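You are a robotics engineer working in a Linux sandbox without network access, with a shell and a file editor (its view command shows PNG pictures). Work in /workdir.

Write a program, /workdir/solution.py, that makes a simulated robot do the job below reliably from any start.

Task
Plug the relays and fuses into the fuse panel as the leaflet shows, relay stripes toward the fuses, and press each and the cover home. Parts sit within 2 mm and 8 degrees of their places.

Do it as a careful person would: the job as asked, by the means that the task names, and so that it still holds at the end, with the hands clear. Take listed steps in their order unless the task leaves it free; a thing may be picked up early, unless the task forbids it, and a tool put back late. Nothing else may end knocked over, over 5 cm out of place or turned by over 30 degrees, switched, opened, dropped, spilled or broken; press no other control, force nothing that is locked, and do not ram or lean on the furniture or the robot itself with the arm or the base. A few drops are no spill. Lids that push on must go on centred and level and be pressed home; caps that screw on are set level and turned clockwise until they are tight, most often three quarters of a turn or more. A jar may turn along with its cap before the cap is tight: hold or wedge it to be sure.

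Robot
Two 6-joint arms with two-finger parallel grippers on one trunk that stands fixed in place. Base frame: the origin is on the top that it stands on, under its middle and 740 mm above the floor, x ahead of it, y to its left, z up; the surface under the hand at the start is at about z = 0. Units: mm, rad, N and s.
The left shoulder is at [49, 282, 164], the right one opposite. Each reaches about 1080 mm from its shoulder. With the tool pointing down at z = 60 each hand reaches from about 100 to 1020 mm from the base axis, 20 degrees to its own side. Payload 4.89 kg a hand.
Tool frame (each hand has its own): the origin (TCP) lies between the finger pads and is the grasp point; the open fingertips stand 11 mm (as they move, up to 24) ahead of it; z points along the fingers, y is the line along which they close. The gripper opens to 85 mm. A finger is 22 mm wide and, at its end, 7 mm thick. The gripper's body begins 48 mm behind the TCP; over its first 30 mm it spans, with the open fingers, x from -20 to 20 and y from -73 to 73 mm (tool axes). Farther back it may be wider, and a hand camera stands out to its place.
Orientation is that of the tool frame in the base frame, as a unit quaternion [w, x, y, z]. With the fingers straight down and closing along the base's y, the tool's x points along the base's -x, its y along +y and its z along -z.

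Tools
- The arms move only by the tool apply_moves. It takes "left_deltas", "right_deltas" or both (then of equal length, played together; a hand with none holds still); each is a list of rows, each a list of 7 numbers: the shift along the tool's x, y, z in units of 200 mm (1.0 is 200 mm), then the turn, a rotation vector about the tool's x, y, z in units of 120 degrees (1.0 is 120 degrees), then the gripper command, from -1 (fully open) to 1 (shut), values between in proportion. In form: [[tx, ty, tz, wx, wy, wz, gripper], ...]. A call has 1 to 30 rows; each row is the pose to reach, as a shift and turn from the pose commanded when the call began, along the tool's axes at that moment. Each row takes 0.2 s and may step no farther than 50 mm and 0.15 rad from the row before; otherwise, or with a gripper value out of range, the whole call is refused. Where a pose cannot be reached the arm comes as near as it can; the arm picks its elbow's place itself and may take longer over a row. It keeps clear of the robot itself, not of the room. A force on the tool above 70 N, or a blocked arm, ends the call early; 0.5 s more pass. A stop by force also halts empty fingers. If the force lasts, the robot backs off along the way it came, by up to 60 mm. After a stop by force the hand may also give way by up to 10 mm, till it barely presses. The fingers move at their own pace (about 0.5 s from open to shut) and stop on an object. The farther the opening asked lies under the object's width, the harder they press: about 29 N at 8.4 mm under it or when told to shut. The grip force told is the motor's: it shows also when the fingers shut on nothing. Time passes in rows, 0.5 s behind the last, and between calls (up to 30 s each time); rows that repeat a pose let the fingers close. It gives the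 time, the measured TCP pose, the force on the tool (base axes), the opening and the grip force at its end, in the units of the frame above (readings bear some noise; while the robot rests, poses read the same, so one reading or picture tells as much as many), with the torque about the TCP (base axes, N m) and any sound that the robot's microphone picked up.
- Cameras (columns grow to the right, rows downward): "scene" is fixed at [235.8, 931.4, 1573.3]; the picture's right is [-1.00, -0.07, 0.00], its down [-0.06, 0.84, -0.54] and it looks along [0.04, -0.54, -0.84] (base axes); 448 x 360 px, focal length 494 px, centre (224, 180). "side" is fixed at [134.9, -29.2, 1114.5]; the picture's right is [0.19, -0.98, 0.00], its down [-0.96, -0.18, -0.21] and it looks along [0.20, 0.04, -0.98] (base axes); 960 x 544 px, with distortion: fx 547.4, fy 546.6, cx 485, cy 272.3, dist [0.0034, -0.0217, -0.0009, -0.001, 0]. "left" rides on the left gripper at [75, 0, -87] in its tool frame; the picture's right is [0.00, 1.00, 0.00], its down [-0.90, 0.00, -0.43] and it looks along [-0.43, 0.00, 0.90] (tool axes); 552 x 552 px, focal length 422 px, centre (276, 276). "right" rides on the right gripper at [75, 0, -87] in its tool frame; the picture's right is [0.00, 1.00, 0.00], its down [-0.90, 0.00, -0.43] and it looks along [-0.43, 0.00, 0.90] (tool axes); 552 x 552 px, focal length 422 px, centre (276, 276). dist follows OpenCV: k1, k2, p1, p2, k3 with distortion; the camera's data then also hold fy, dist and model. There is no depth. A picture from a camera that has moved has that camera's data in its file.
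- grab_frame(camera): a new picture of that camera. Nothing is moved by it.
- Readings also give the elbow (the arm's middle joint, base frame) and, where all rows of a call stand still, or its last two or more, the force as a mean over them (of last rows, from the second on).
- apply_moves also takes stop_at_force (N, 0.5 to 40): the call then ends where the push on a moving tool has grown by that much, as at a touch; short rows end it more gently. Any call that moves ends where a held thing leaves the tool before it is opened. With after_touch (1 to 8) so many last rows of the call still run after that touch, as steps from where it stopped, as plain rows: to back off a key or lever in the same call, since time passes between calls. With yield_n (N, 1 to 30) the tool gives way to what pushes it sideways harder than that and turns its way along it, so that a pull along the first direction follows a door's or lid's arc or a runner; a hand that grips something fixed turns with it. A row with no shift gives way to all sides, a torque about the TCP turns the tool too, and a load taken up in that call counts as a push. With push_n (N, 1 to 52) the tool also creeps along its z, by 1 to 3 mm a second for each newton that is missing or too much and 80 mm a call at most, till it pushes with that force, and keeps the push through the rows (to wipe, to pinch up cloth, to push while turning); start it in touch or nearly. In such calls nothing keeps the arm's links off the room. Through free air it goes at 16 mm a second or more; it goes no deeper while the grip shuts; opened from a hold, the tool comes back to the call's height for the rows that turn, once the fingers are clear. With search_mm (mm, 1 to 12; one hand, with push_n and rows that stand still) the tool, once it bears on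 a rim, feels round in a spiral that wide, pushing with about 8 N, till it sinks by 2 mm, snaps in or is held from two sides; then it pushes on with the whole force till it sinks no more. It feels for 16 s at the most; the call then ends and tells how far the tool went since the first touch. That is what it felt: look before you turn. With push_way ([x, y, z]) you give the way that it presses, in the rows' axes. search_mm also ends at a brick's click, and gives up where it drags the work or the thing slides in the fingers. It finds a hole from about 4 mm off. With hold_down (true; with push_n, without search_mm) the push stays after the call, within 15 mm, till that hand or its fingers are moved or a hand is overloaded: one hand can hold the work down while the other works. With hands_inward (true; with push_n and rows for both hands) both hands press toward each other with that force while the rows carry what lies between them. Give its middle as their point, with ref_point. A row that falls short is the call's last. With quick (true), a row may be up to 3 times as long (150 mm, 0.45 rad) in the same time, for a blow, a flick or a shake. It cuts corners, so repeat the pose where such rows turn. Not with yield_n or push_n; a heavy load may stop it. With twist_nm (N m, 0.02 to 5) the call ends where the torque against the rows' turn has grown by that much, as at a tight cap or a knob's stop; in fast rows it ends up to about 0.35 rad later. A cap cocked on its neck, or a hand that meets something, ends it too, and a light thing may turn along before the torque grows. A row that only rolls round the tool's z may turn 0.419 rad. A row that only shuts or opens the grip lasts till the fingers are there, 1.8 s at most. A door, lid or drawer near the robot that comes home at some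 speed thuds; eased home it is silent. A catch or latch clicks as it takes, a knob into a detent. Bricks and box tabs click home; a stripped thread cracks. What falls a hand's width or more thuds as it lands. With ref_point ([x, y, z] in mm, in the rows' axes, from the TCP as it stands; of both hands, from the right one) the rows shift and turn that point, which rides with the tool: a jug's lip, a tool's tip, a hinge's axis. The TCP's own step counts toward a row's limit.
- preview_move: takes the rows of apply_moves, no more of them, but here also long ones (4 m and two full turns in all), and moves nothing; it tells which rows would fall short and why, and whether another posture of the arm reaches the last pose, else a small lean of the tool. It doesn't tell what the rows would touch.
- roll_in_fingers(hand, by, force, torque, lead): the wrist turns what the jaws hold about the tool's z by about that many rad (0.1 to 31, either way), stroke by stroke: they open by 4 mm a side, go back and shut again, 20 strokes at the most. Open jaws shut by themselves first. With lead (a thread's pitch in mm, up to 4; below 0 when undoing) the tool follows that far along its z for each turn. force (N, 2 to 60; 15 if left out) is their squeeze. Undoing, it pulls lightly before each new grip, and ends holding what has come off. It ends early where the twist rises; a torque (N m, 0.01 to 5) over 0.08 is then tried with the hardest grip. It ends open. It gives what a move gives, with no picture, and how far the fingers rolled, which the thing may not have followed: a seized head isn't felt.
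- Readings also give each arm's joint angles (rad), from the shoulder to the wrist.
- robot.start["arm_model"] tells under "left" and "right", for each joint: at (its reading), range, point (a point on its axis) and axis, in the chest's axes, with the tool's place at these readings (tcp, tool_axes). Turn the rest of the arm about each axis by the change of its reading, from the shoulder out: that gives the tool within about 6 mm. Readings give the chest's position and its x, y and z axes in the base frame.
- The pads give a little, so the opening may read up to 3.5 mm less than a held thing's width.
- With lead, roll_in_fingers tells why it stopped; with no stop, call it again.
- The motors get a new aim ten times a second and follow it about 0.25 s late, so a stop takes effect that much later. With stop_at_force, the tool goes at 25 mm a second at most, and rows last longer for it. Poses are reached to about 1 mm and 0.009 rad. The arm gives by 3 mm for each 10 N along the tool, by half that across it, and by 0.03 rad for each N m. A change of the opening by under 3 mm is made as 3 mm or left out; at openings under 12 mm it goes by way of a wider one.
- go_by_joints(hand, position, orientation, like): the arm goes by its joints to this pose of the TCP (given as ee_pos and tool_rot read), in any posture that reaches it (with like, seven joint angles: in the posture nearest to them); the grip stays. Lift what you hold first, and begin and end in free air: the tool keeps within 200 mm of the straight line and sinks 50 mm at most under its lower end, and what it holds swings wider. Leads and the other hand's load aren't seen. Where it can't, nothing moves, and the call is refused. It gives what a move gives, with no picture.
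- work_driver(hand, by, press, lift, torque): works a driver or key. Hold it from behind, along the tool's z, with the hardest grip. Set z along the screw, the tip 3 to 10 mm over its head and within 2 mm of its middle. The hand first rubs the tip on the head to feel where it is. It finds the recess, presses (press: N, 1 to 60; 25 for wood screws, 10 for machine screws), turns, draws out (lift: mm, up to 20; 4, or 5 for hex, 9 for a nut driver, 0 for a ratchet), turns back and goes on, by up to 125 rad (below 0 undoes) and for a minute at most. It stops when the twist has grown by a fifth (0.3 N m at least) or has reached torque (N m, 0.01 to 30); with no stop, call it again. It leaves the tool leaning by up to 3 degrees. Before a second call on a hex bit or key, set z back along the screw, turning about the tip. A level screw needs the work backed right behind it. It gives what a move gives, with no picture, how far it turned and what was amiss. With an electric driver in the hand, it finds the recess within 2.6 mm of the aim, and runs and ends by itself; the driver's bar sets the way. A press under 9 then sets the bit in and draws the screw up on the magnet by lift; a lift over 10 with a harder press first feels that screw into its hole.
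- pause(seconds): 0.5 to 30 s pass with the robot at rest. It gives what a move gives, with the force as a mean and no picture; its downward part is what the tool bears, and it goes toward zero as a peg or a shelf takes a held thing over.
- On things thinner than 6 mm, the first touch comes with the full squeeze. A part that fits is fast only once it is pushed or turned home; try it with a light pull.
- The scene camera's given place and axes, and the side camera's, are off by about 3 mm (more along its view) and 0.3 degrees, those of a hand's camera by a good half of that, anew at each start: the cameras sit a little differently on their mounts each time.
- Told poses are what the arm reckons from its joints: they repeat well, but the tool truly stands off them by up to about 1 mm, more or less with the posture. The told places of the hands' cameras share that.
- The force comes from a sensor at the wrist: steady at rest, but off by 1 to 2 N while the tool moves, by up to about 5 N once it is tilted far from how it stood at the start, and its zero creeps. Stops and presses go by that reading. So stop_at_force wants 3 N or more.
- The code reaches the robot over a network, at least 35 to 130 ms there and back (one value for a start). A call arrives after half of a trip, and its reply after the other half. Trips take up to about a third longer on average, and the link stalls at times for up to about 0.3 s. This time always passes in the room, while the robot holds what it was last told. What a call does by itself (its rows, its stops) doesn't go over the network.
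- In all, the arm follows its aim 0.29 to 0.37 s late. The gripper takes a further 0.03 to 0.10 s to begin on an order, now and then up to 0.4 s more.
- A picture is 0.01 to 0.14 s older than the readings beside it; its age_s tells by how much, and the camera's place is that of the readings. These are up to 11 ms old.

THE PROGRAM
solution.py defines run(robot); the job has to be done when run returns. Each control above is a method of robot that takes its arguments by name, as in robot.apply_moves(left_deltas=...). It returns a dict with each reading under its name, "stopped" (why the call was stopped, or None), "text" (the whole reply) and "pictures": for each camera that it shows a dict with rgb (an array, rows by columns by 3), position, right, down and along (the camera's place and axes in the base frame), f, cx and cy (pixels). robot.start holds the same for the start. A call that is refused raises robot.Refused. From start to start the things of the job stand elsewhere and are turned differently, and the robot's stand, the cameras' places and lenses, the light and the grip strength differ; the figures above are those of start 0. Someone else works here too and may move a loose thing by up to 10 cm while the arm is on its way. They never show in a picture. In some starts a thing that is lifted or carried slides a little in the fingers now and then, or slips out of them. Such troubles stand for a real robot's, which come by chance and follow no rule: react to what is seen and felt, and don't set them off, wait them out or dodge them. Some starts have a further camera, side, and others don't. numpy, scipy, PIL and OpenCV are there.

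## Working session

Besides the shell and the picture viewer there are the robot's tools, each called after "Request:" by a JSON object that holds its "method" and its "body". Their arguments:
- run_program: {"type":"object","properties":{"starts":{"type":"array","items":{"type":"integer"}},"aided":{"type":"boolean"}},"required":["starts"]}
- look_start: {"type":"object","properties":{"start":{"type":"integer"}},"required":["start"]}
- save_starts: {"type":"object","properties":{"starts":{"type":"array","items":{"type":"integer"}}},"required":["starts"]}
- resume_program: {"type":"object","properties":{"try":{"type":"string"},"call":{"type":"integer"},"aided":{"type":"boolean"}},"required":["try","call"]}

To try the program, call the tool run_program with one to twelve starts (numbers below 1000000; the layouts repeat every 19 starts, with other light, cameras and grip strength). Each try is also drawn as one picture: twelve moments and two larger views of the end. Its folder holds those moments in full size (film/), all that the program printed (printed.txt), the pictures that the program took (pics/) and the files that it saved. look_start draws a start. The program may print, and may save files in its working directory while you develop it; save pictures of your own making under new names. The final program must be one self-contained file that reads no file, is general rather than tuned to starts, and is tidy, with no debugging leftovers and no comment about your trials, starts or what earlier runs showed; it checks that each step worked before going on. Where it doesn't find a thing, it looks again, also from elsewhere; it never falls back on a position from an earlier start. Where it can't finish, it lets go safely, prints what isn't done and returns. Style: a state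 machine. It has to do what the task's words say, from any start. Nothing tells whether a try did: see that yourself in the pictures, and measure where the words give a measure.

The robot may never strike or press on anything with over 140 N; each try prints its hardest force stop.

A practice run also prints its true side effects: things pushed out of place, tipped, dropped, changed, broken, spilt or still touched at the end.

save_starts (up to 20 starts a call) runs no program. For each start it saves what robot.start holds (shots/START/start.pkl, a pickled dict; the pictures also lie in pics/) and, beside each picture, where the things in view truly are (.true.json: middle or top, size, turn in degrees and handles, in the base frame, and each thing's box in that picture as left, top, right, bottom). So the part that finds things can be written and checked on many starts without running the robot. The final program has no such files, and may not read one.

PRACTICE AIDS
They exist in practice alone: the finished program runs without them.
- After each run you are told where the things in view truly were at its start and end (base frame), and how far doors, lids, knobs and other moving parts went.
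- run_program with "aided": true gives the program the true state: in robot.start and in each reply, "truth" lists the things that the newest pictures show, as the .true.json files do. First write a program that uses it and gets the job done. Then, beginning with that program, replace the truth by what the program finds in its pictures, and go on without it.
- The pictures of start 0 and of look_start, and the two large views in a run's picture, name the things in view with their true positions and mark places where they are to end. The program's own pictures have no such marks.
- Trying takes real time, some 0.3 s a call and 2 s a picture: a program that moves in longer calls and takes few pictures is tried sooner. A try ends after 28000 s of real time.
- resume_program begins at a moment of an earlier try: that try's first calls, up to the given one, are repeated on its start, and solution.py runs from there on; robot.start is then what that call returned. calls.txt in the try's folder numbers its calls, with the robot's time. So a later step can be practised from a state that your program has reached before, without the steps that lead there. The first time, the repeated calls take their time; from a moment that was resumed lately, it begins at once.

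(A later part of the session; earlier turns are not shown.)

```bash
cd /workdir && cat src/g_find.py src/f_fit.py
```

```text
# --------------------------------------------------------------------------------------
# Finding things
# --------------------------------------------------------------------------------------

ON_THE_LEVEL = np.array([1.0, 1.0, 0.0, 0.0, 0.0, 1.0])


class TopView:
    """The table from above, put together from pictures."""

    CELL = 3.0
    POINTS = np.dstack(np.meshgrid(np.arange(-170, 860, CELL), np.arange(-780, 780, CELL), indexing="ij"))

    def __init__(self, pictures):
        self.pictures, self.lookups = pictures, {}

    def tone(self, name, height):
        """The mean of a tone at that height over the pictures that show each cell."""
        if height not in self.lookups:
            points = np.dstack([self.POINTS, np.full(self.POINTS.shape[:2], height)])
            self.lookups[height] = [(picture.project(points)[0].astype(np.float32), picture.shows(points))
                                    for picture in self.pictures]
        total, count = np.zeros((2,) + self.POINTS.shape[:2], np.float32)
        for picture, (pixels, shown) in zip(self.pictures, self.lookups[height]):
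            total += shown * sample(picture.tone(name), pixels)
            count += shown
        return total / (count + 0.05)

    def spots(self, name, height, half, count, things):
        """Places (x, y, yaw) on the table where a patch of that tone and size stands out most."""
        tone = self.tone(name, height)
        for panel in (thing for thing in things if thing.kind == "panel"):
            tone *= TABLE.moved(panel.pose).distance(np.dstack([self.POINTS, np.full(tone.shape, -10)])) < 0
        size = int((math.hypot(*half) + 15) / self.CELL)
        offsets = np.dstack(np.mgrid[-size:size + 1, -size:size + 1]) * self.CELL
        yaws = np.arange(0, 180, 180 if half[0] == half[1] else 5) * DEG
        answers = []
        for yaw in yaws:
            excess = (np.abs(offsets @ turn(Z, yaw)[:2, :2]) - half).max(axis=-1)
            inside, ring = excess < 0, (excess > 5) & (excess < 14)
            answers.append(cv2.filter2D(tone, -1, np.float32(inside / inside.sum() - 0.8 * ring / ring.sum())))
        answer, yaw = np.max(answers, axis=0), yaws[np.argmax(answers, axis=0)]
        found = []
        while len(found) < count and answer.max() > 0.08:
            cell = np.unravel_index(answer.argmax(), answer.shape)
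            found.append((*self.POINTS[cell], yaw[cell]))
            answer[length(self.POINTS - self.POINTS[cell]) < 2.2 * min(half)] = 0
        return found


def showing(pictures, point, radius, count):
    """The pictures that show the surroundings of a point best."""
    points = (point + radius * grid((-1, 0, 1), (-1, 0, 1), [0]))[None]
    shares = np.array([picture.shows(points, radius).mean() for picture in pictures])
    merits = shares - np.array([length(picture.eye - point) for picture in pictures]) / 1500
    return [pictures[index] for index in np.argsort(-merits)[:count] if shares[index] > 0.4 * shares.max() > 0]


def find_leaflet(pictures):
    fitter = Fitter("leaflet", "", pictures)
    seeds = fitter.best(upright(*grid(np.arange(440, 800, 20), np.arange(-300, 301, 30), [0]).T), 6)
    pose = fitter.climb(seeds, ON_THE_LEVEL * (15, 15, 0, 0, 0, 0.05), brood=24)[0]
    return Thing("leaflet", pose)


def find_large(kind, view, things):
    """Candidates for the panel, a block or the cover, each with its score."""
    figure, found = FIGURES[kind], []
    top = PANEL_TOP if kind == "panel" else 0.0
    for x, y, yaw in view.spots(figure.tone, 20, figure.box.half[:2], 5 if kind == "cover" else 2, things):
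        pictures = showing(view.pictures, np.array([x, y, 20]), 50, 4)
        if pictures:
            seeds = upright(x, y, yaw + np.array([0, 0, math.pi, math.pi]), top)
            pose, score = Fitter(kind, "", pictures).climb(seeds, ON_THE_LEVEL * (4, 4, 0, 0, 0, 0.04), rounds=11)
            if not intrudes(Thing(kind, pose), things):
                found.append((score, Thing(kind, pose)))
    return found


def fit_resting(fitter, kind, attitude, centre, floor, reach=4):
    steps = range(-reach, reach + 1, 4)
    x, y, yaw = grid(steps, steps, np.arange(0, 360, 5 if kind == "cover" else 15) * DEG).T
    seeds = fitter.best(at_rest(kind, attitude, centre[0] + x, centre[1] + y, yaw, floor), 5)
    return fitter.climb(seeds, ON_THE_LEVEL * (2, 2, 0, 0, 0, 0.04 if kind == "cover" else 0.1), brood=24)


def fit_tumbled(fitter, centre):
    """Fits a part in any attitude and at any height, near a point and where the pictures show most of its colour."""
    count = 2000
    way = fitter.pictures[0].eye - centre
    on_ray = centre + way * ((RANDOM.uniform(4, 62, count) - centre[2]) / way[2])[:, None]
    around = np.tile(on_ray, (10, 1)) + RANDOM.uniform(-18, 18, (10 * count, 3)) * (1, 1, 0)
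    shares = sum(sample(cv2.GaussianBlur(picture.tone(fitter.colour), (0, 0), 20), picture.project(around[None])[0])[0]
                 for picture in fitter.pictures)
    centres = np.vstack([on_ray + RANDOM.normal(0, 2.5, (count, 3)), *[around[np.argsort(-shares)[:count // 10]]] * 10])
    seeds = pose_of(Rotation.random(len(centres), RANDOM).as_matrix(), centres) @ shift(-fitter.pivot)
    pose = fitter.climb(fitter.best(seeds, 24), (3, 3, 4, 0.25, 0.25, 0.25), rounds=12)[0]
    # A body looks much the same when turned by quarters; the pins tell which way it is.
    return fitter.climb(fitter.best(quarter_turns(pose, fitter.pivot), 8), (1.5, 1.5, 2, 0.1, 0.1, 0.1), rounds=12)


def quarter_turns(pose, pivot):
    return pose @ shift(pivot) @ pose_of(Rotation.create_group("O").as_matrix()) @ shift(-pivot)


def intrudes(thing, others):
    """Whether a thing's body would reach deep into another thing, or lie in good part within one."""
    body = thing.boxes()[0]
    outer, inner = (placed(body.pose, grid(*[steps] * 3) * body.half) for steps in ((-1, 0, 1), np.linspace(-0.8, 0.8, 5)))
    return any(box.distance(outer).min() < -5 or np.mean(box.distance(inner) < 0) > 0.25
               for box in POST + [box for other in others for box in other.boxes()])


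def find_parts(kind, colour, view, things, any_attitude=False):
    """Candidates for the parts of one kind and colour, each with its score."""
    found, searches = [], [(colour, LYING[kind], 1.0)]
    if kind == "relay":
        # One that is upside down shows only its black base, which tells less.
        searches.append(("black", STANDING[kind][0], 0.8))
    for (tone, attitude, trust), floor in itertools.product(searches, (0, 23)):
        height = floor + 1.7 * attitude[1]
        for x, y, _ in view.spots(tone, height, (11, 11), 9 if tone == "black" else 6, things):
            centre = np.array([x, y, height])
            under, pictures = floor_under(centre, things), showing(view.pictures, centre, 12, 3)
            if pictures and (any_attitude or (under > 0) == (floor > 0)):
                fitter = Fitter(kind, colour, pictures)
                part = Thing(kind, fit_resting(fitter, kind, attitude, centre, under)[0], colour)
                if any_attitude:
                    part.pose = examine(part, pictures, things)[0].pose
                if not intrudes(part, things):
                    found.append((trust * fitter.evidence(part.pose), part))
    return found


def find_loose(kind, colour, view, things):
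    return find_large(kind, view, things) if kind == "cover" else find_parts(kind, colour, view, things)


def choose(candidates, names, least):
    """The best candidates that fill the list of names, no two of them in one place."""
    chosen, names = [], list(names)
    for score, thing in sorted(candidates, key=lambda candidate: -candidate[0]):
        if (score > least and thing.name in names
                and all(length(thing.centre - other.centre) > 21 for other in chosen)):
            chosen.append(thing)
            names.remove(thing.name)
    return chosen


# --------------------------------------------------------------------------------------
# Measuring things from close by
# --------------------------------------------------------------------------------------

def rectified(picture, pose, low, high, cell):
    """The brightness on a patch of a frame's x-y plane, where it is in view, and its points."""
    spots = np.dstack(np.meshgrid(*(np.arange(a, b + cell / 2, cell) for a, b in zip(low, high)), indexing="ij"))
    points = placed(pose, np.dstack([spots, np.zeros(spots.shape[:2])]))
    return sample(picture.light, picture.project(points)[0]), picture.shows(points, 8), spots


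def sight_slots(picture, panel):
    """The numbers of the slots that a picture shows clearly, and their pixel positions."""
    cell, search, low = 0.25, 24, np.array([-56, -122])
    light, shown, spots = rectified(picture, panel, low, -low, cell)
    dark = cv2.morphologyEx(light, cv2.MORPH_BLACKHAT, np.ones((25, 25), np.uint8)) * shown

    def window(slot, margin=0.0, offset=0):
        first, last = (np.round((slot[:2] + sign * (slot[2:] + margin) - low) / cell).astype(int) + offset
                       for sign in (-1, 1))
        return slice(first[0], last[0] + 1), slice(first[1], last[1] + 1)

    pattern = np.zeros_like(dark)
    for slot in SLOTS:
        pattern[window(slot)] = 1
    pattern = (pattern - cv2.blur(pattern, (17, 17)))[search:-search, search:-search]
    answer = cv2.matchTemplate(dark, pattern, cv2.TM_CCORR)
    offset = np.array(np.unravel_index(answer.argmax(), answer.shape)) - search
    numbers, middles = [], []
    for number, slot in enumerate(SLOTS):
        around = window(slot, 1.5, offset)
        contrast = np.percentile(dark[around], 85)
        weights = ramp(dark[around] / (contrast + 1e-6), 0.35, 0.65).ravel()
        if shown[around].all() and contrast > 0.2 and 0.6 < weights.sum() * cell ** 2 / (4 * slot[2] * slot[3]) < 1.4:
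            numbers.append(number)
            middles.append((*weights @ spots[around].reshape(-1, 2) / weights.sum(), 0))
    return numbers, picture.project(placed(panel, np.reshape(middles, (-1, 3))))[0]


def measure_panel(pictures, panel):
    """The panel's pose and the error of the camera's mounting, from the slots in one hand's pictures."""
    sightings = [(picture, *sight_slots(picture, panel)) for picture in pictures]
    sightings = [sighting for sighting in sightings if len(sighting[1]) >= 10]
    if len(sightings) < 3:
        return None
    spreads = np.r_[10, 10, 0.05, [1.2] * 3, [0.003] * 3, [0.35] * 3 * len(sightings)]

    def residuals(scaled):
        values = scaled * spreads
        slots = placed(panel @ upright(*values[:3]), np.c_[SLOTS[:, :2], np.zeros(len(SLOTS))])
        misses = [picture.pixels(placed(inverse(shift(sway) @ nudged(picture.told, values[3:9])), slots[numbers])) - pixels
                  for (picture, numbers, pixels), sway in zip(sightings, values[9:].reshape(-1, 3))]
        misses = np.concatenate(misses).ravel() / 0.5
        return np.r_[misses / (1 + (misses / 2) ** 2) ** 0.25, scaled]

    values = least_squares(residuals, np.zeros(len(spreads))).x * spreads
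    return panel @ upright(*values[:3]), values[3:9]


def examine(thing, pictures, others):
    """Fits a thing afresh around its place, in whatever attitude it has. Returns it and the evidence."""
    kind, centre = thing.kind, thing.centre
    supports = [GROUND] + [box for other in others for box in other.boxes() if box.distance(centre) < 60]
    floor = floor_under(centre, others)
    # A fuse's pins hardly show against the panel.
    pins_unclear = kind == "fuse" and floor > PANEL_TOP - 1
    fitter = Fitter(kind, thing.colour, pictures, () if kind == "cover" else supports, 0.05 if pins_unclear else 0.2)
    fits = [fit_resting(fitter, kind, attitude, centre, floor, 8) for attitude in [LYING[kind]] + STANDING[kind]]
    pose, score = max(fits, key=lambda fit: fit[1])
    fits = [fitter.climb(np.array([pose, pose, thing.pose]), (1.5, 1.5, 2, 0.12, 0.12, 0.06), rounds=12)]
    good_enough = 0.66 if pose[2, 3] < 15 else 0.9
    while kind != "cover" and len(fits) < 4 and max(fit[1] for fit in fits) < good_enough:
        fits.append(fit_tumbled(fitter, centre))
    tumbled, better = max(fits, key=lambda fit: fit[1])
    distance, angle = apart(pose @ shift(fitter.pivot), tumbled @ shift(fitter.pivot))
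    if better > score + 0.045 and (distance > 3.5 or angle > 0.15):
        pose = tumbled
    found = Thing(kind, pose, thing.colour, facing_known=not pins_unclear)
    if kind != "fuse":
        found = face_relay(found, fitter) if kind == "relay" else face_cover(found, pictures)
    return found, fitter.evidence(found.pose)


def true_to_colour(thing, pictures):
    """Whether no other colour of its kind fits a thing clearly better."""
    scores = {colour: Fitter(kind, colour, pictures).score(thing.pose[None])[0]
              for kind, colour, _ in STEPS if kind == thing.kind}
    return all(score < scores[thing.colour] + 0.06 for score in scores.values())


def refit(thing, pictures):
    """The pose of a thing that may have been pushed a little, and the evidence for it."""
    fitter = Fitter(thing.kind, thing.colour, pictures)
    spread = ON_THE_LEVEL * (2, 2, 0, 0, 0, 1.2 / fitter.figure.box.half.max())
    pose = fitter.climb(np.array([thing.pose] * 2), spread)[0]
    return pose, fitter.evidence(pose)


def has_slid(kind, grasp, before, after):
    """Whether the edges of a held part lie elsewhere in the hand's picture than they did."""
    corners = before.pixels(placed(inverse(grasp @ CAMERA_ON_TOOL), SHAPES[kind][0].corners()))
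    (left, top), (right, bottom) = np.clip([corners.min(axis=0), corners.max(axis=0)], 7, 540).astype(int)
    inset = (right - left) // 5
    first, second = (np.sqrt(picture.edges()[:, left + inset:right - inset, 2]) for picture in (before, after))
    return cv2.matchTemplate(second[top - 7:bottom + 7], first[top - 6:bottom + 6], cv2.TM_CCOEFF_NORMED).max() < 0.24


def face_cover(cover, pictures):
    """Turns the cover's pose so that its label, seen as print or as a dark patch, is at -x."""
    poses, signs = cover.pose @ turn(Z, [0, math.pi]), np.zeros(2)
    for (side, pose), picture in itertools.product(enumerate(poses), pictures):
        light, shown, _ = rectified(picture, pose @ frame(Z, -X, (-21, 0, 0)), (10, -50), (19, 50), 0.5)
        if abs(unit(picture.eye - cover.centre) @ pose[:3, 0]) > 0.3 and shown.mean() > 0.9:
            levels = [np.median(light[:, first:first + 12]) for first in (20, 48, 140, 168)]
            busy = [np.median(np.abs(np.diff(light[:, a:b])).mean(axis=1)) for a, b in ((64, 136), (0, 32), (168, 200))]
            signs[side] += min(abs(levels[0] - levels[1]), abs(levels[2] - levels[3])) + 3 * max(busy[0] - max(busy[1:]), 0)
    return Thing("cover", poses[signs.argmax()], facing_known=bool(signs.max() > 0.02 + 2 * signs.min()))


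def stripe_contrast(pose, colour, picture):
    """How clearly a picture shows the stripe where a relay at that pose has it; NaN if that side is out of view."""
    if unit(picture.eye - origin_of(pose)) @ pose[:3, 2] < 0.3:
        return np.nan
    light, shown, _ = rectified(picture, pose, (-14.5, -8), (10, 8), 0.5)
    if shown[:21].mean() < 0.85:
        return np.nan
    light = -light if colour == "white" else light
    ridge = np.minimum(light[6:15] - light[:9], light[6:15] - light[12:21])
    lettering = np.median(np.ptp(light[24:], axis=1))
    return min(np.percentile(ridge, 20, axis=1).max(), 2 * lettering)


def face_relay(relay, fitter):
    """Turns a relay's pose by quarters till its pins and its stripe are where the pictures show them."""
    poses = quarter_turns(relay.pose, fitter.pivot)
    contrasts = np.fmax.reduce([[stripe_contrast(pose, relay.colour, picture) for pose in poses]
                                for picture in fitter.pictures])
    scores = fitter.score(poses)
    contrasts[scores < scores.max() - 0.12] = np.nan
    merits = scores + np.nan_to_num(0.3 * ramp(contrasts, 0.04, 0.3) - 0.08)
    # Most relays lie with the stripe upright, so that is the guess where nothing tells.
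    best = np.argmax(merits + 0.01 * poses[:, 2, 1])
    rival = np.nanmax(np.r_[np.delete(contrasts, best), 0])
    return Thing("relay", poses[best], relay.colour, facing_known=bool(contrasts[best] > max(0.14, 1.8 * rival)))


# --------------------------------------------------------------------------------------
# Fitting the things' shapes to pictures
# --------------------------------------------------------------------------------------

PIN_PLACES = [(8.4, 0), (-7.7, 0), (0, 8.4), (0, -8.4)]
# The middle and the half sizes of each slot in the panel's top.
SLOTS = np.array([(FUSE_ROW + x, home_on_panel("fuse", n)[1, 3], 5.3, 1.8) for n in range(8) for x in (-8.2, 8.2)]
                 + [(RELAY_ROW + x, home_on_panel("relay", n)[1, 3] + y, *((1.6, 4.35) if x > 0 else (4.35, 1.6)))
                    for n in range(5) for x, y in PIN_PLACES])


class Figure:
    """What a thing looks like: a box of one tone, and marks of other tones on or near it."""

    def __init__(self, box, tone=None, marks=(), spacing=5.0, fringe=1.6, black_base=False):
        self.box, self.tone, self.marks, self.fringe, self.black_base = box, tone, marks, fringe, black_base
        counts = np.clip(np.round(2 * box.half / spacing), 2, 9).astype(int)
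        steps = [((np.arange(n) + 0.5) * 2 / n - 1) for n in counts]
        faces, edges = [], []
        for axis, sign in itertools.product(range(3), (-1, 1)):
            spots = grid(*[[sign] if other == axis else steps[other][::2] - steps[other][::2].mean()
                           for other in range(3)])
            area = np.prod(np.delete(box.half, axis)) / len(spots)
            faces += [(*spot * box.half, *sign * area * np.eye(3)[axis]) for spot in spots]
        for axis, first, second in itertools.product(range(3), (-1, 1), (-1, 1)):
            along, a, b = np.roll(np.eye(3), -axis, axis=0)
            edges += [(*(step * along + first * a + second * b) * box.half,
                       *along * box.half[axis] / counts[axis], *first * a, *second * b) for step in steps[axis]]
        self.face_points, self.face_areas = np.hsplit(np.array(faces), 2)
        self.edge_points, self.edge_steps, *self.edge_normals = np.hsplit(np.array(edges), 4)

    def agreement(self, picture, poses, colour, unseen, trust):
        """How well the thing at each pose explains a picture, from 0 to about 0.9.

        What is hidden counts as unseen, and trust is the weight of the marks. White shows only
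        where it faces up: elsewhere it takes on the table's colour, though it never looks black.
        """
        local = inverse(picture.camera) @ poses @ self.box.pose
        eye = origin_of(inverse(local))[:, None]
        body = picture.tone(self.tone or colour)

        def mean(values, weights, pixels, points, hidden=unseen):
            seen = sample(picture.depth, pixels) > np.maximum(points[..., 2] - 4, 1)
            values = np.where(seen, values, hidden)
            return (np.sum(values * weights, axis=1) + 1e-3 * hidden) / (np.sum(weights, axis=1) + 1e-3)

        def paint(normals):
            """For faces with these normals: 2 for the body's tone, 1 for black and 0 for neither."""
            up = dot(poses[:, None, 2, :3], unit(normals)) > (0.55 if colour == "white" else -2)
            return np.where((normals[:, 2] < 0) & self.black_base & (colour != "black"), 1, 2 * up)

        def match(paints, pixels):
            values = sample(body, pixels)
            return np.where(paints == 1, sample(picture.tone("black"), pixels), values) if self.black_base else values

        points = placed(local, self.face_points)
        pixels, paints = picture.pixels(points), paint(self.face_areas)
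        facing = np.maximum(dot(unit(eye - self.face_points), self.face_areas), 0)
        fill = mean(match(paints, pixels), facing * (paints > 0), pixels, points)
        if colour == "white":
            fill -= 2 * mean(sample(picture.tone("black"), pixels) * (paints == 0), facing, pixels, points, 0.0)

        points = placed(local, self.edge_points)
        pixels = picture.pixels(points)
        step = picture.pixels(placed(local, self.edge_points + self.edge_steps)) - pixels
        extent, normal = length(step), unit(step[..., ::-1] * (1, -1))
        first, second = (dot(eye - self.edge_points, normals) > 0 for normals in self.edge_normals)
        sides = first * paint(self.edge_normals[0]), second * paint(self.edge_normals[1])
        outward = np.where((sides[0] > sides[1])[..., None], *self.edge_normals[::-1])
        normal *= np.sign(dot(normal, picture.pixels(placed(local, self.edge_points + outward)) - pixels))[..., None]
        reach = normal * (self.fringe * picture.focal / np.maximum(points[..., 2:], 1.0))
        paints = np.maximum(*sides)
        outline = mean(match(paints, pixels - reach) - match(paints, pixels + reach),
                       extent * (sides[0] != sides[1]), pixels, points)
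        tensor = sample(picture.edges(), pixels)
        across = dot(tensor, np.dstack([normal[..., 0] ** 2, 2 * normal.prod(axis=-1), normal[..., 1] ** 2]))
        edges = mean(np.sqrt(np.maximum(across, 0)), extent * ((first ^ second) + 0.4 * (first & second)),
                     pixels, points)

        marks = []
        for tone, spots in self.marks:
            spots = placed(inverse(self.box.pose), spots)
            way = eye - spots
            way = np.where(np.abs(way) < 1e-6, 1e-6, way)
            near, far = ((sign * np.sign(way) * self.box.half - spots) / way for sign in (-1, 1))
            behind = (near.max(axis=-1) < far.min(axis=-1)) & (far.min(axis=-1) > 0)
            points = placed(local, spots)
            pixels = picture.pixels(points)
            marks.append(mean(np.where(behind, 0.5, sample(picture.tone(tone), pixels)),
                              np.where(behind, 0.3, 1.0), pixels, points))
        return 0.22 * fill + 0.28 * outline + 0.5 * edges + (trust * (np.mean(marks, axis=0) - edges) if marks else 0)


FIGURES = {
    "fuse": Figure(Box.spanning((-13.7, -4, -22), (13.7, 4, 0)), spacing=4.0, marks=[
        ("metal", grid((-10.2, -6.2, 6.2, 10.2), [0], (-24.5, -27.5, -30.5)))]),
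    "relay": Figure(Box.spanning((-13.8, -13.8, -27), (13.8, 13.8, 0)), black_base=True, marks=[
        ("metal", np.array([(x, y, z) for x, y in PIN_PLACES for z in (-30.5, -33.5, -36.5)])),
        ("black", np.vstack([grid((-9, 0, 9), (-14.2, 14.2), [-26.6]), grid((-14.2, 14.2), (-9, 0, 9), [-26.6]),
                             grid((-11, -7, 7, 11), (-11, 11), [-27.7])]))]),
    "cover": Figure(SHAPES["cover"][0], "smoke", spacing=12.0, fringe=3.0),
    "panel": Figure(SHAPES["panel"][0], "grey", spacing=12.0, fringe=3.0, marks=[
        ("black", np.c_[SLOTS[:, :2], np.full(len(SLOTS), 0.1)]),
        ("white", grid((7.5, 14.5), (np.arange(5) - 2) * RELAY_PITCH, [0.1]))]),
    "relay block": Figure(SHAPES["relay block"][0], "wood", spacing=12.0, fringe=3.0),
    "fuse block": Figure(SHAPES["fuse block"][0], "wood", spacing=12.0, fringe=3.0),
    "leaflet": Figure(LEAFLET_BOARD, "white", spacing=20.0, fringe=5.0),
}
RANDOM = np.random.default_rng(0)


class Fitter:
    """Searches for the pose of one thing that agrees best with some pictures."""

    def __init__(self, kind, colour, pictures, supports=(), trust=0.2):
        self.figure, self.colour, self.pictures = FIGURES[kind], colour, pictures
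        self.shape, self.supports, self.trust = SHAPES[kind], supports, trust
        self.pivot = origin_of(self.figure.box.pose)

    def score(self, poses, unseen=0.4):
        chunks = np.array_split(poses, 1 + len(poses) // 1500)
        scores = np.concatenate([np.mean([self.figure.agreement(picture, chunk, self.colour, unseen, self.trust)
                                          for picture in self.pictures], axis=0) for chunk in chunks])
        return scores - 0.012 * self.unrest(poses) if self.supports else scores

    def unrest(self, poses):
        """By how much each pose floats above its supports or sinks into them. Pins may stand in holes."""
        body, pins = (placed(poses @ box.pose, grid(*[(-1, 0, 1)] * 3) * box.half) for box in self.shape)
        body_gaps, pin_gaps = (np.min([box.distance(points).min(axis=-1) for box in self.supports], axis=0)
                               for points in (body, pins))
        sunk = -np.minimum(body_gaps, pins[..., 2].min(axis=-1))
        return np.maximum(np.maximum(sunk, np.minimum(body_gaps, pin_gaps)) - 1.5, 0)

    def best(self, poses, count):
        return poses[np.argsort(-self.score(poses))[:count]]

    def climb(self, poses, spread, rounds=9, brood=40, axes=np.eye(3)):
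        """Improves each pose by ever smaller random shifts and turns; returns the best and its score.

        The spread gives the first size of the three shifts and the three turns along the axes.
        """
        def varied(twists):
            middles = placed(poses, self.pivot[None])
            return (shift(middles + twists[..., :3] @ axes.T) @ turn(twists[..., 3:] @ axes.T)
                    @ shift(-middles) @ poses[:, None])

        for number, scale in enumerate(np.geomspace(1, 0.08, rounds)):
            twists = RANDOM.normal(size=(len(poses), brood // 2, 6)) * scale * np.array(spread)
            twists = np.concatenate([twists, -twists], axis=1)
            scores = self.score(varied(twists).reshape(-1, 4, 4)).reshape(len(poses), -1)
            weights = np.exp(-np.argsort(np.argsort(-scores)) / (0.06 * brood))[..., None]
            poses = varied(np.sum(twists * weights, axis=1, keepdims=True) / weights.sum(axis=1, keepdims=True))[:, 0]
            if number >= 2:
                poses = self.best(poses, (len(poses) + 1) // 2)
        scores = self.score(poses)
        return poses[scores.argmax()], scores.max()

    def evidence(self, pose):
        """The score of what is in view at a pose, lowered where that is little."""
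        low, high = (self.score(pose[None], unseen)[0] for unseen in (0.0, 1.0))
        return low / (0.1 + 0.9 * (1 + low - high))
```

```bash
cd /workdir && cat src/h_plan.py src/i_rig.py; cat dev/trace.py dev/resume.py dev/brief.sh dev/show.sh dev/evalplan.py
```

```text
# --------------------------------------------------------------------------------------
# Planning how to take, carry and drag things
# --------------------------------------------------------------------------------------

HOVER = 40.0
LET_GO_HEIGHT = 4.0
SELF_MARGINS = (55.0, 30.0, 12.0)
GRIP_WIDTH = {"fuse": 29.1, "relay": 28.0, "cover": 42.0}
# Points (across, up) on a side face that the pads should cover. A fuse is held by its lip.
GRIP_ZONE = {"fuse": grid(np.linspace(-4, 4, 7), (-0.5, -1.5, -2.5, -6, -10)),
             "relay": grid(np.linspace(-12, 12, 7), (-2, -5, -9, -13, -17, -22)),
             "cover": grid((-36, -22, -9, -3, 3, 9, 22, 36), (5, 10, 15, 20, 25))}
SOCKET_ROOM = {"fuse": 0.3, "relay": 1.5, "cover": 1.5}
CLOSING_TURNS = {"fuse": [0], "relay": [0, 90], "cover": [0]}
# The attitudes in which a thing may be laid down to be taken anew.
LAID_DOWN = {kind: [(LYING[kind][0] @ turn(Z, roll * DEG), LYING[kind][1]) for roll in rolls]
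             for kind, rolls in (("fuse", [0, 180]), ("relay", [0, 90, 180, 270]), ("cover", [0]))}
LAID_DOWN["relay"].append(ON_ITS_PINS)
STEEPEST_LEAN = 66 * DEG


@dataclass
class Move:
    """Takes a thing with the tool at grasp, in the thing's frame, and brings it to the goal."""
    arm: Arm
    grasp: np.ndarray
    opening: float
    goal: np.ndarray
    merit: float = 0.0
    plugs_in: bool = False


def finger_height(tools, gap):
    return placed(tools, finger_points(gap))[..., 2].min(axis=-1)


def hand_height(tools):
    spheres = hand_spheres(WIDE_OPEN)
    return (placed(tools, spheres[:, :3])[..., 2] - spheres[:, 3]).min(axis=-1)


def upright_enough(tools):
    return -tools[..., 2, 2] > math.cos(STEEPEST_LEAN)


def grasps_of(kind, rests):
    """Tool poses in a thing's frame, and the share of its grip zone that the pads cover at each.

    Each rest is a pose of the thing and the height that the fingers must stay above there.
    """
    zone, width = GRIP_ZONE[kind], GRIP_WIDTH[kind]
    zone, tip = np.c_[np.zeros(len(zone)), zone], fingertip(width)
    reach = np.abs(zone[:, 1]).max() / 2 + 6
    quarter, lean, flip, across = grid(CLOSING_TURNS[kind], range(0, 360, 5), (0, 180), np.linspace(-reach, reach, 11)).T
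    sides = turn(Z, quarter * DEG)
    grasps = (sides @ shift(zone.mean(axis=0)) @ turn(X, lean * DEG) @ frame(Y, -Z) @ turn(Z, flip * DEG)
              @ shift(across[:, None] * X + (12 - tip) * Z))
    usable = np.all([upright_enough(pose @ grasps) for pose, _ in rests], axis=0)
    grasps, sides = grasps[usable], sides[usable]
    back = np.zeros(len(grasps))
    for pose, floor in rests:
        tools = pose @ grasps
        back = np.maximum(back, (floor - finger_height(tools, width)) / -tools[:, 2, 2])
    back = back + np.array([[0], [2], [4], [8], [12], [16]])
    grasps = grasps @ shift(-back[..., None] * Z)
    pads = placed(inverse(grasps) @ sides, zone)
    holds = (ramp(PAD_HALF_WIDTH - np.abs(pads[..., 0]), -1, 1) * ramp(tip - pads[..., 2], -1, 1)).mean(axis=-1)
    return grasps.reshape(-1, 4, 4), holds.ravel()


def varied(grasps, merits, count):
    """The numbers of the best grasps, no two of them of nearly the same attitude."""
    chosen, merits = [], merits.copy()
    while len(chosen) < count and (merits > 0).any():
        chosen.append(merits.argmax())
        merits[apart(grasps[chosen[-1]], grasps)[1] < 0.25] = -1
    return chosen


class Planner:
    """Finds ways to handle one thing among the others."""

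    def __init__(self, thing, others, homes, rooms, failures):
        self.thing, self.others, self.homes, self.rooms, self.failures = thing, others, homes, rooms, failures
        self.kind, self.width, self.arms = thing.kind, GRIP_WIDTH[thing.kind], list(rooms)
        self.panel = next(other for other in others if other.kind == "panel")
        self.on_edge = self.kind == "fuse" and abs(thing.pose[2, 1]) < 0.3
        self.rest = (thing.pose, floor_under(thing.centre, others) + 1.5)

    def spare(self, arm, tools, opening, shuts=True):
        """The room that is left when the hand comes straight down to each of these poses and shuts there."""
        room, shut = self.rooms[arm], finger_points(self.width - 6) if opening and shuts else None
        spare = room.clearance(arm.chain, tools, opening, shut, on_table=True)
        for height in (HOVER, 12):
            free = spare > 0
            spare[free] = np.minimum(spare[free], room.clearance(arm.chain, raised(tools[free], height), opening, shut))
        for failed_arm, failed in self.failures:
            if failed_arm is arm and len(tools):
                distance, angle = apart(failed, tools)
                spare[(distance < 20) & (angle < 0.2)] = -1
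        return spare

    def picks(self, arm, pose, grasps, holds):
        """The merit of each grasp, below zero where it can't be taken, and the opening for it."""
        tools = pose @ grasps
        merits, openings = np.full(len(tools), -1.0), np.zeros(len(tools))
        for play, bonus in ((16, 0.15), (9, 0.0)):
            opening = self.width + play
            spare = self.spare(arm, tools, opening)
            for height in (10, 20):
                fingers = placed(raised(tools, height), finger_points(opening))
                spare[SHAPES[self.kind][0].moved(pose).distance(fingers).min(axis=-1) < 2] = -1
            merit = np.where(spare > 1, holds + bonus + np.minimum(spare, 7) / 20, -1)
            openings[merit > merits], merits = opening, np.maximum(merit, merits)
        return merits, openings

    def plug_grasps(self, arm, rest, home):
        """The grasps of a resting thing with which an arm can also plug it in."""
        home = raised(home, LET_GO_HEIGHT)
        grasps, holds = grasps_of(self.kind, [rest, (home, PANEL_TOP + LET_GO_HEIGHT + 1)])
        grasps, holds = grasps[holds > 0.4], holds[holds > 0.4]
        spare = self.spare(arm, home @ grasps, self.width + 9)
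        usable = spare > SOCKET_ROOM[self.kind]
        if self.rooms[arm].self_margin == SELF_MARGINS[-1]:
            # As a last resort the fingers may brush a neighbour's sides.
            usable = self.spare(arm, home @ grasps, self.width + 9, shuts=False) > 1.5
        steepness = -np.maximum((home @ grasps)[:, 2, 2], (rest[0] @ grasps)[:, 2, 2])
        return grasps[usable], (holds + np.clip(spare, 0, 7) / 15 + 0.3 * ramp(spare, 0.3, 2.3) + 0.8 * steepness)[usable]

    def direct(self):
        """The best move that takes the thing straight to one of its homes, or None."""
        moves = []
        for (rank, arm), home in itertools.product(enumerate(self.arms), self.homes[:2 * self.thing.facing_known]):
            grasps, holds = self.plug_grasps(arm, self.rest, home)
            merits, openings = self.picks(arm, self.thing.pose, grasps, holds)
            if (merits > 0).any():
                best = merits.argmax()
                moves.append(Move(arm, grasps[best], openings[best], home, merits[best] - 0.05 * rank, True))
        return max(moves, key=lambda move: move.merit, default=None)

    def free_places(self):
        """Places on the table with room around them, the handiest first."""
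        places = grid(np.arange(90, 640, 30), np.arange(-540, 541, 30), [8])
        room = np.min([box.distance(places) for other in self.others for box in other.boxes()], axis=0)
        inside = -TABLE.moved(self.panel.pose).distance(places - 100 * Z)
        cost = length(places - self.panel.centre) + 0.5 * length(places - self.thing.centre) - 2 * np.minimum(room, 80)
        return places[np.argsort(cost)][((room > 45) & (inside > 80))[np.argsort(cost)]]

    def final_grasps(self, attitude):
        """A few arms and grasps that would plug the thing in from this attitude."""
        found, pose = [], at_rest(self.kind, attitude, 0, 0, 0)
        for arm, home in itertools.product(self.arms, self.homes):
            grasps, holds = self.plug_grasps(arm, (pose, 1.5), home)
            found += [(arm, grasps[index]) for index in varied(grasps, holds * (hand_height(pose @ grasps) > 12), 4)]
        return found

    def handy_picks(self, arm, rests):
        """A few good moves of different attitude that only take the thing up."""
        grasps, holds = grasps_of(self.kind, rests)
        grasps, holds = grasps[holds > 0.25], holds[holds > 0.25]
        merits, openings = self.picks(arm, rests[0][0], grasps, holds - 0.5 * (1 + (rests[0][0] @ grasps)[:, 2, 2]))
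        return [Move(arm, grasps[index], openings[index], None, merits[index]) for index in varied(grasps, merits, 6)]

    def fetch(self):
        """A move that lays the thing down where it can be taken for plugging in, or None."""
        places = self.free_places()
        for attitude in sorted(LAID_DOWN[self.kind], key=lambda attitude: -attitude[0][2, :3] @ self.thing.pose[2, :3]):
            rests = [self.rest, (at_rest(self.kind, attitude, 0, 0, 0), 1.5)]
            moves = sorted((move for arm in self.arms for move in self.handy_picks(arm, rests)),
                           key=lambda move: -move.merit)
            finals = self.final_grasps(attitude) if moves else []
            for first in range(0, len(places) if finals else 0, 40):
                x, y, yaw = np.array([(*place[:2], yaw * DEG) for place in places[first:first + 40]
                                      for yaw in range(0, 360, 30)]).T
                goals, usable = at_rest(self.kind, attitude, x, y, yaw), np.zeros(len(x), bool)
                for arm, grasp in finals:
                    usable[~usable] = self.spare(arm, goals[~usable] @ grasp, self.width + 16) > 9
                for move in moves:
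                    free = goals[usable][self.spare(move.arm, goals[usable] @ move.grasp, self.width + 16) > 6]
                    if len(free):
                        # The hand should not have to swing far with its load.
                        joints = move.arm.chain.solve(np.array([self.thing.pose, *free]) @ move.grasp)[0]
                        move.goal = free[np.argmin(np.abs(joints[1:] - joints[0]).sum(axis=-1)
                                                   + np.linspace(0, 2, len(free)))]
                        return move
        return None

    def slides(self):
        """Shifts over the table that meet nothing, those that leave most room beside the thing first."""
        thing = self.thing
        boxes = POST + [box for other in self.others for box in other.boxes()]
        bearing, distance = grid(np.arange(0, 360, 10) * DEG, (20, 35, 60, 100, 160)).T
        slides = distance[:, None] * turn(Z, bearing)[:, :3, 0]

        def gaps(points):
            return np.min([box.distance(points).min(axis=-1) for box in boxes], axis=0)

        points = placed(thing.pose, outline_points(self.kind)[::2])
        passing = gaps(points + np.linspace(0, 1, 15)[:, None, None, None] * slides[:, None])
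        rubbing = np.maximum(np.minimum(passing[0], 2) - passing.min(axis=0), 0)
        across = thing.pose[:3, :2].T[np.abs(thing.pose[2, :2]).argmin()]
        beside = placed(upright(*thing.centre[:2], heading(across), thing.centre[2]), grid((-26, 26), (-11, 11), [0]))
        inward = length(thing.centre - self.panel.centre) - length(thing.centre + slides - self.panel.centre)
        merits = (np.minimum(gaps(beside + slides[:, None]), 18) + 0.3 * np.minimum(passing[-1], 20)
                  + 0.05 * inward - 0.05 * distance - 8 * rubbing)
        merits[TABLE.moved(self.panel.pose).distance((thing.centre + slides) * (1, 1, 0) - 100 * Z) > -50] = -np.inf
        if self.on_edge:
            # A fuse that stands on an edge is to be tipped over.
            merits[(np.abs(unit(slides) @ thing.pose[:3, 1]) < 0.7) | (distance > 60)] -= 20
        chosen = []
        while len(chosen) < 10 and merits.max() > -15:
            chosen.append(slides[merits.argmax()])
            merits[length(slides - chosen[-1]) < 0.4 * length(chosen[-1])] = -np.inf
        return chosen

    def drag(self):
        """A move that slides the thing under the shut fingertips, if it can to where it can be taken; or None."""
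        thing = self.thing
        if (self.rooms[self.arms[0]].self_margin > SELF_MARGINS[-1] and not self.on_edge
                and any(self.handy_picks(arm, [self.rest]) for arm in self.arms)):
            return None
        top = thing.centre + (60 - min(entry_depth(box, thing.centre + 60 * Z, -Z) for box in thing.boxes())) * Z
        lean, bearing, spin = grid((0, 18, 36, 52), range(0, 360, 30), range(0, 360, 45)).T * DEG
        tools = turn(Z, bearing) @ turn(Y, lean) @ turn(Z, spin - bearing) @ FINGERS_DOWN
        tips = placed(tools, finger_points(0))
        lowest = np.exp(tips[..., 2].min(axis=-1, keepdims=True) - tips[..., 2])[..., None]
        tools = shift(top - np.sum(tips * lowest, axis=1) / lowest.sum(axis=1)) @ tools
        starts = {arm: self.spare(arm, raised(tools, 2), 0) for arm in self.arms}
        moves = []
        for slide, arm in itertools.product(self.slides(), self.arms):
            spare = starts[arm].copy()
            for share in (1, 0.66, 0.33):
                free = spare > 1
                spare[free] = np.minimum(spare[free], self.spare(arm, shift(share * slide + 2 * Z) @ tools[free], 0))
            if spare.max() > 1:
                best = np.where(spare > 1, np.minimum(spare, 6) - 20 * lean, -np.inf).argmax()
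                move = Move(arm, inverse(thing.pose) @ tools[best], 0.0, shift(slide) @ thing.pose)
                rest = (shift(0.9 * slide) @ thing.pose, self.rest[1])
                if any(self.handy_picks(taker, [rest]) for taker in self.arms):
                    return move
                moves.append(move)
        return min(moves, key=lambda move: length(origin_of(move.goal) - self.panel.centre), default=None)


# --------------------------------------------------------------------------------------
# Both arms among the things on the table
# --------------------------------------------------------------------------------------

# What is kept clear of until the table has been seen, and the layer that no route enters.
UNKNOWN_TABLE = [Box.spanning((400, -350, 0), (900, 400, 275)), Box.spanning((-100, -700, 0), (900, 700, 50))]
UNKNOWN_WALL = Box.spanning((640, -2000, 0), (1200, 2000, 2000))
LOW_LAYER = Box.spanning((-2000, -2000, 0), (2000, 2000, 30))
NEXT_TABLES = [Box.spanning((x, side * 1160 - 500, -PANEL_TOP), (600, side * 1160 + 500, top))
               for side in (-1, 1) for x, top in ((-600, 50), (170, 280))]


class Rig:
    """Moves the arms about without touching anything, and takes pictures."""

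    def __init__(self, robot):
        self.robot = robot
        self.arms = [Arm(robot, "left"), Arm(robot, "right")]
        self.things, self.keep_out = [], list(UNKNOWN_TABLE)
        self.table_colours = {}

    def other(self, arm):
        return self.arms[1 - self.arms.index(arm)]

    def room(self, arm, margin, things=None, postures=PARKINGS):
        other = self.other(arm)
        boxes = [box for thing in (self.things if things is None else things) for box in thing.boxes()]
        return Room(self.keep_out + boxes,
                    [np.vstack([other.chain.foot(), other.chain.whole(q, WIDE_OPEN)]) for q in postures], margin)

    def route(self, arm, goal, posture, margin, load=None):
        room = self.room(arm, margin, postures=[posture])
        room.boxes.append(LOW_LAYER)
        return room.route(arm.chain, arm.aim, goal, max(arm.opening, arm.gap), load)

    def park(self, arm, parkings=PARKINGS):
        for margin, q in itertools.product(SELF_MARGINS, parkings):
            path = self.route(arm, arm.chain.tool(q), self.other(arm).joints, margin)
            if path is not None and (arm.can_follow(path) or margin == SELF_MARGINS[-1]):
                arm.opening = WIDE_OPEN if arm.gap > 60 else arm.opening
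                if arm.follow(path):
                    return True
        return False

    def go(self, arm, goal, load=None, then=()):
        """Brings the tool to a pose from which it can go on to these, with the other arm out of its way."""
        other = self.other(arm)
        self.arms = [arm, other]
        parkings = sorted(PARKINGS, key=lambda q: length(q - other.joints))
        for margin, q in itertools.product(SELF_MARGINS, parkings):
            path = self.route(arm, goal, q, margin, load)
            if (path is not None and (length(q - other.joints) < 0.1 or self.park(other, [q]))
                    and arm.can_follow(path, then)):
                return arm.follow(path)
        return False

    def shoot(self, arm):
        """A shot of a hand's camera, and where the robot was when it was taken."""
        other = self.other(arm)
        spheres = np.vstack([arm.chain.foot(), other.chain.foot(), other.chain.whole(other.joints, other.gap),
                             *arm.chain.spheres(arm.joints, arm.gap)[:2]])
        return self.robot.grab_frame(camera=arm.name)["pictures"][arm.name], arm.gap, spheres

    def picture(self, arm, hidden_by, exposure=None):
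        shot, gap, spheres = exposure or self.shoot(arm)
        picture = Picture(shot, self.table_colours[arm.name], arm.camera_error, gap, spheres)
        picture.hide(hidden_by)
        return picture

    def sight(self, arm, tools, points, things):
        """For each tool pose, which of the points its camera would see."""
        cameras = tools @ CAMERA_ON_TOOL
        own = np.concatenate(arm.chain.spheres(arm.chain.solve(tools)[0], WIDE_OPEN)[:3], axis=-2)
        fixed = np.vstack([arm.chain.foot(), self.other(arm).chain.foot()])
        seen = in_frame(cameras, points)
        for row, eye, spheres in zip(seen, origin_of(cameras), own):
            row &= ~blocked(eye, points, np.vstack([spheres, fixed]))
            for box in POST + [box for thing in things for box in thing.boxes()]:
                row &= entry_depth(box, eye, points - eye) > 1
        return seen

    def open_views(self, arm, tools, margin):
        room = self.room(arm, margin)
        room.boxes.append(LOW_LAYER)
        return tools[room.clearance(arm.chain, tools, WIDE_OPEN) > 8]

    def look(self, target, direction, distance, hidden_by, earlier=(), arms=None):
        """A picture of a point from about that direction and distance, unlike the earlier ones; or None."""
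        tools = np.concatenate([view_poses(target, distance + more, np.array([8, 24, 40, 54]) * DEG,
                                           np.arange(0, 360, 20) * DEG) for more in (0, 70)])
        near = [thing for thing in hidden_by if min(box.distance(target) for box in thing.boxes()) < 150]
        points = target + grid((-12, 0, 12), (-12, 0, 12), [4])
        offers = []
        for margin, (rank, arm) in itertools.product(SELF_MARGINS[:2], enumerate(arms or self.arms)):
            views = self.open_views(arm, tools, margin)
            if len(views):
                rays = origin_of(views @ CAMERA_ON_TOOL) - target
                travel = np.abs(arm.chain.solve(views)[0] - arm.joints).max(axis=-1)
                merits = (3 * unit(rays) @ direction + 3 * self.sight(arm, views, points, near).mean(axis=-1)
                          - 0.08 * travel - length(rays) / 300 - 0.1 * rank + margin / 100)
                for picture in earlier:
                    likeness = unit(rays) @ unit(picture.eye - target)
                    merits -= np.where(likeness > 0.99, np.inf, 1.5 * ramp(likeness, 0.88, 0.97))
                offers += [(merits[index], arm, views[index]) for index in np.argsort(-merits)[:3]
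                           if np.isfinite(merits[index])]
        for _, arm, view in sorted(offers, key=lambda offer: -offer[0])[:4]:
            arm.opening = WIDE_OPEN
            if self.go(arm, view):
                return self.picture(arm, hidden_by)
        return None

    def scan(self, hidden_by):
        """Pictures that cover the table, each time from other places."""
        cells = grid(np.arange(-60, 720, 40), np.arange(-620, 661, 40), [10])
        worth = np.where((np.abs(cells[:, 1]) < 480) & (cells[:, 0] < 600), 1, 0.35)
        seen, exposures = np.zeros(len(cells)), []
        for arm in list(self.arms):
            arm.opening = WIDE_OPEN
            targets = grid((80, 230, 380, 530), arm.chain.side * np.array([0, 160, 320, 480]), [0])
            targets[:, :2] += RANDOM.uniform(-30, 30, 2)
            bearings = (np.arange(8) + RANDOM.uniform()) * 45 * DEG
            views = np.concatenate([view_poses(target, 430, [0, 22 * DEG], bearings) for target in targets])
            views = self.open_views(arm, views, SELF_MARGINS[0])
            sights = self.sight(arm, views, cells, []) & (arm.chain.side * cells[:, 1] > -60)
            for _ in range(7):
                gains = sights @ (worth * 0.35 ** seen)
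                best = np.argmax(gains / (3 + np.abs(arm.chain.solve(views)[0] - arm.joints).max(axis=-1)))
                if self.go(arm, views[best]):
                    exposures.append((arm, self.shoot(arm)))
                    seen += sights[best]
                sights[best] = False
        for arm in self.arms:
            if arm.name not in self.table_colours:
                self.table_colours[arm.name] = table_colour([shot for by, (shot, _, _) in exposures if by is arm])
        return [self.picture(arm, hidden_by, exposure) for arm, exposure in exposures]




# ---- development tracing
import pickle, time, traceback
np.set_printoptions(precision=1,suppress=True,linewidth=200)
LOG=[]; SHOTS=[]; T0=time.time(); CUR={'state':'','calls':0,'truth':None}
def log(*a): LOG.append(' '.join(str(x) for x in a))
class Spy:
    def __init__(s,r): s.r=r; s.start=r.start; s.Refused=r.Refused
    def apply_moves(s,**k):
        try: r=s.r.apply_moves(**k)
        except s.Refused as e: log('    REFUSED',e); raise
        CUR['calls']+=1; CUR['time']=r['time']; h='left' if 'left_deltas' in k else 'right'
        j=CUR['job']; dep=''
        if CUR['state']=='PLUG_IN':
            a=j.move.arm; old=a.reply; a.reply=r; dep='off %s'%(origin_of(a.pose@inverse(j.move.grasp))-origin_of(j.move.goal)); a.reply=old
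        heard=[l for l in r['text'].splitlines() if l.startswith('heard') or 'short' in l]
        if r['stopped'] or heard or (CUR['state']=='PLUG_IN' and k.get('stop_at_force',0)>7) or 'push_n' in k:
            log('      #%d'%CUR['calls'],h[0],np.array(r[h+'_ee_pos']),'F',np.array(r[h+'_force']),'gap',r[h+'_finger_gap'],k.get('stop_at_force',k.get('push_n','')),('stop' if 'changed by' in str(r['stopped']) else str(r['stopped'])[:150]) if r['stopped'] else '',dep,*[x[:150] for x in heard])
        return r
    def grab_frame(s,camera):
        r=s.r.grab_frame(camera=camera); CUR['calls']+=1; CUR['truth']=r.get('truth'); return r
    def preview_move(s,**k):
        try: r=s.r.preview_move(**k)
        except s.Refused as e: log('    preview refused',e); raise
        CUR['calls']+=1
        if 'fall short' in r['text']: log('    preview',r['text'][:170])
        return r
    def __getattr__(s,n): return getattr(s.r,n)
def wrap(cls,name,after):
    f=getattr(cls,name) if cls else globals()[name]
    def g(*a,**k):
        r=f(*a,**k); after(r,*a,**k); return r
    setattr(cls,name,g) if cls else globals().__setitem__(name,g)
def _shot(r,rig,arm):
    p=dict(r[0]); p['jpg']=cv2.imencode('.png',p.pop('rgb'))[1]; j=CUR['job']
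    SHOTS.append(dict(state=CUR['state'],call=CUR['calls'],pic=p,gap=r[1],spheres=r[2],cam=arm.name,err=arm.camera_error,pose=arm.pose,truth=CUR['truth'],colour=rig.table_colours.get(arm.name),
        things=[(t.kind,t.pose,t.colour) for t in j.others],part=j.part and (j.part.kind,j.part.pose,j.part.colour),grasp=j.move and j.move.grasp,goal=j.move and j.move.goal))
wrap(Rig,'shoot',_shot)
wrap(Rig,'go',lambda r,rig,arm,goal,*a,**k: r or log('    go FAILED',arm.name,origin_of(goal),'at',origin_of(arm.pose)))
wrap(None,'examine',lambda r,t,p,o: log('    examine pic',len(SHOTS)-1,r[0].centre,'z',(10*r[0].pose[:3,2]).round(),'ev %.2f'%r[1],r[0].facing_known))
wrap(None,'refit',lambda r,t,p: t is CUR['job'].part and log('    refit pic',len(SHOTS)-1,origin_of(r[0])-origin_of(t.pose),'%.1fdeg'%(apart(r[0],t.pose)[1]/DEG),'ev %.2f'%r[1]))
wrap(Job,'push_home',lambda r,j,a,t: r or log('    push_home FAILED'))
wrap(None,'has_slid',lambda r,*a: r and log('    SLID pic',len(SHOTS)-1))
wrap(None,'true_to_colour',lambda r,t,p: r or log('    wrong colour'))
wrap(Job,'take_stock',lambda r,j,p: log('    stock',len(j.rig.things),[(t.name,*map(int,t.centre[:2])) for t in j.rig.things if t not in j.fixed] if CUR['state']=='SURVEY' else ''))
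SNAPS={}; RESUME=None
import io,base64,zlib
class _P(pickle.Pickler):
    def persistent_id(s,o):
        if isinstance(o,Spy): return 'spy'
        if isinstance(o,Picture): return 'none'
        if isinstance(o,type) and o.__name__ in globals() and globals()[o.__name__] is o and o.__module__==Job.__module__: return 'cls:'+o.__name__
        if isinstance(o,dict) and 'pictures' in o and 'text' in o: return 'reply'
def snap(job):
    b=io.BytesIO(); _P(b).dump(job); return b.getvalue()
def unsnap(data,spy,reply):
    u=pickle.Unpickler(io.BytesIO(data)); u.persistent_load=lambda k:{'spy':spy,'none':None,'reply':reply}[k] if k[:4]!='cls:' else globals()[k[4:]]
    job=u.load(); job.pictures=[]; return job
def run(robot):
    if RESUME:
        name,CUR['calls'],data=pickle.loads(zlib.decompress(base64.b64decode(RESUME))); job=unsnap(data,Spy(robot),robot.start); state=State[name]
    else: job=Job(Spy(robot)); state=State.START
    CUR['job']=job; seq=''
    try:
        while state is not State.DONE:
            CUR['state']=state.name
            if state is not State.START: SNAPS[CUR['calls'],state.name]=zlib.compress(snap(job))
            if state is State.APPROACH:
                m=job.move; log('    move',m.arm.name,'plug' if m.plugs_in else 'fetch' if m.opening else 'drag','lean %.0f'%(np.arccos(min(1,-(job.part.pose@m.grasp)[2,2]))/DEG),'open',m.opening,'merit %.2f'%m.merit,'to',origin_of(m.goal))
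            log(state.name,len(STEPS)+1-len(job.steps),job.steps[0][:2] if job.steps and state is State.LOCATE else '','#%d t%.0f r%.0f'%(CUR['calls'],CUR.get('time',0),time.time()-T0))
            seq+={'SURVEY':'S','LOCATE':'l','DRAG':'D','SET_DOWN':'F','PLUG_IN':'i','PRESS':'p ','FIND_PANEL':'S ','CHECK_PARTS':'C '}.get(state.name,'')
            if len(STEPS)+1-len(job.steps)>=STOP_AFTER: break
            state=getattr(job,state.name.lower())()
    except Exception:
        log(traceback.format_exc()); print(traceback.format_exc()[-600:])
    print(seq,'t%.0f r%.0f'%(CUR.get('time',0),time.time()-T0))
    open('log.txt','w').write('\n'.join(LOG)+'\n'); pickle.dump(SHOTS,open('shots.pkl','wb')); pickle.dump(SNAPS,open('snaps.pkl','wb'))
STOP_AFTER=99
# usage: resume.py RUN CALL STATE [STOP_AFTER]  -> builds solution.py
import sys,pickle,zlib,base64,subprocess
run,call,state=sys.argv[1],int(sys.argv[2]),sys.argv[3]
data=zlib.decompress(pickle.load(open(f'/workdir/runs/{run}/snaps.pkl','rb'))[call,state])
open('/tmp/res.py','w').write('RESUME=%r\nSTOP_AFTER=%s\n'%(base64.b64encode(zlib.compress(pickle.dumps((state,call,data)))),sys.argv[4] if len(sys.argv)>4 else 99))
subprocess.run(['/workdir/build.sh','dev/trace.py','/tmp/res.py'])
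#!/bin/bash
# brief.sh RUNPREFIX : notable events
for f in runs/$1_start*/log.txt; do echo "$(basename $(dirname $f)) snaps $(grep -c 'heard: snap' $f) drops $(grep -c 'left the tool' $f) slid $(grep -c SLID $f) goFAIL $(grep -c 'go FAILED' $f) pecks $(grep -c ' 8 stop' $f)"; grep -E "REFUSED|wrong|push_home|blocked|its limit|out of reach|Traceback" $f | sed 's/  */ /g' | cut -c1-170 | head -${2:-4}; done
#!/bin/bash
# show.sh run step [max lines]
awk -v s="$2" '/^[A-Z_]+ [0-9]+ /{on=($2==s)} on' runs/$1/log.txt | grep -v -E "^(PLAN|APPROACH|PICK|CARRY) " | cut -c1-${W:-170} | sed 's/  */ /g' | sed -n "${3:-1,60}p"
exec(open('/workdir/dev/fake.py').read())
for s in eval(sys.argv[1]):
    job=world(s); t0=time.time(); out=[]
    while job.steps:
        k,c,_=job.steps[0]; loose=[t for t in job.rig.things if (t.kind,t.colour)==(k,c) and t not in job.fixed]
        job.part=loose[0]; where=job.part.centre[:2].round(); seq,ok=simulate(job)
        out.append('+'.join(seq)+('' if ok else f'[FAIL {job.part.name} {where}]'))
        job.part.pose=job.home(job.rig.arms[0]); job.fixed.append(job.part); job.steps=job.steps[1:]; job.failures=[]
    print(s,'%.0fs'%(time.time()-t0),*out,flush=True)
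```

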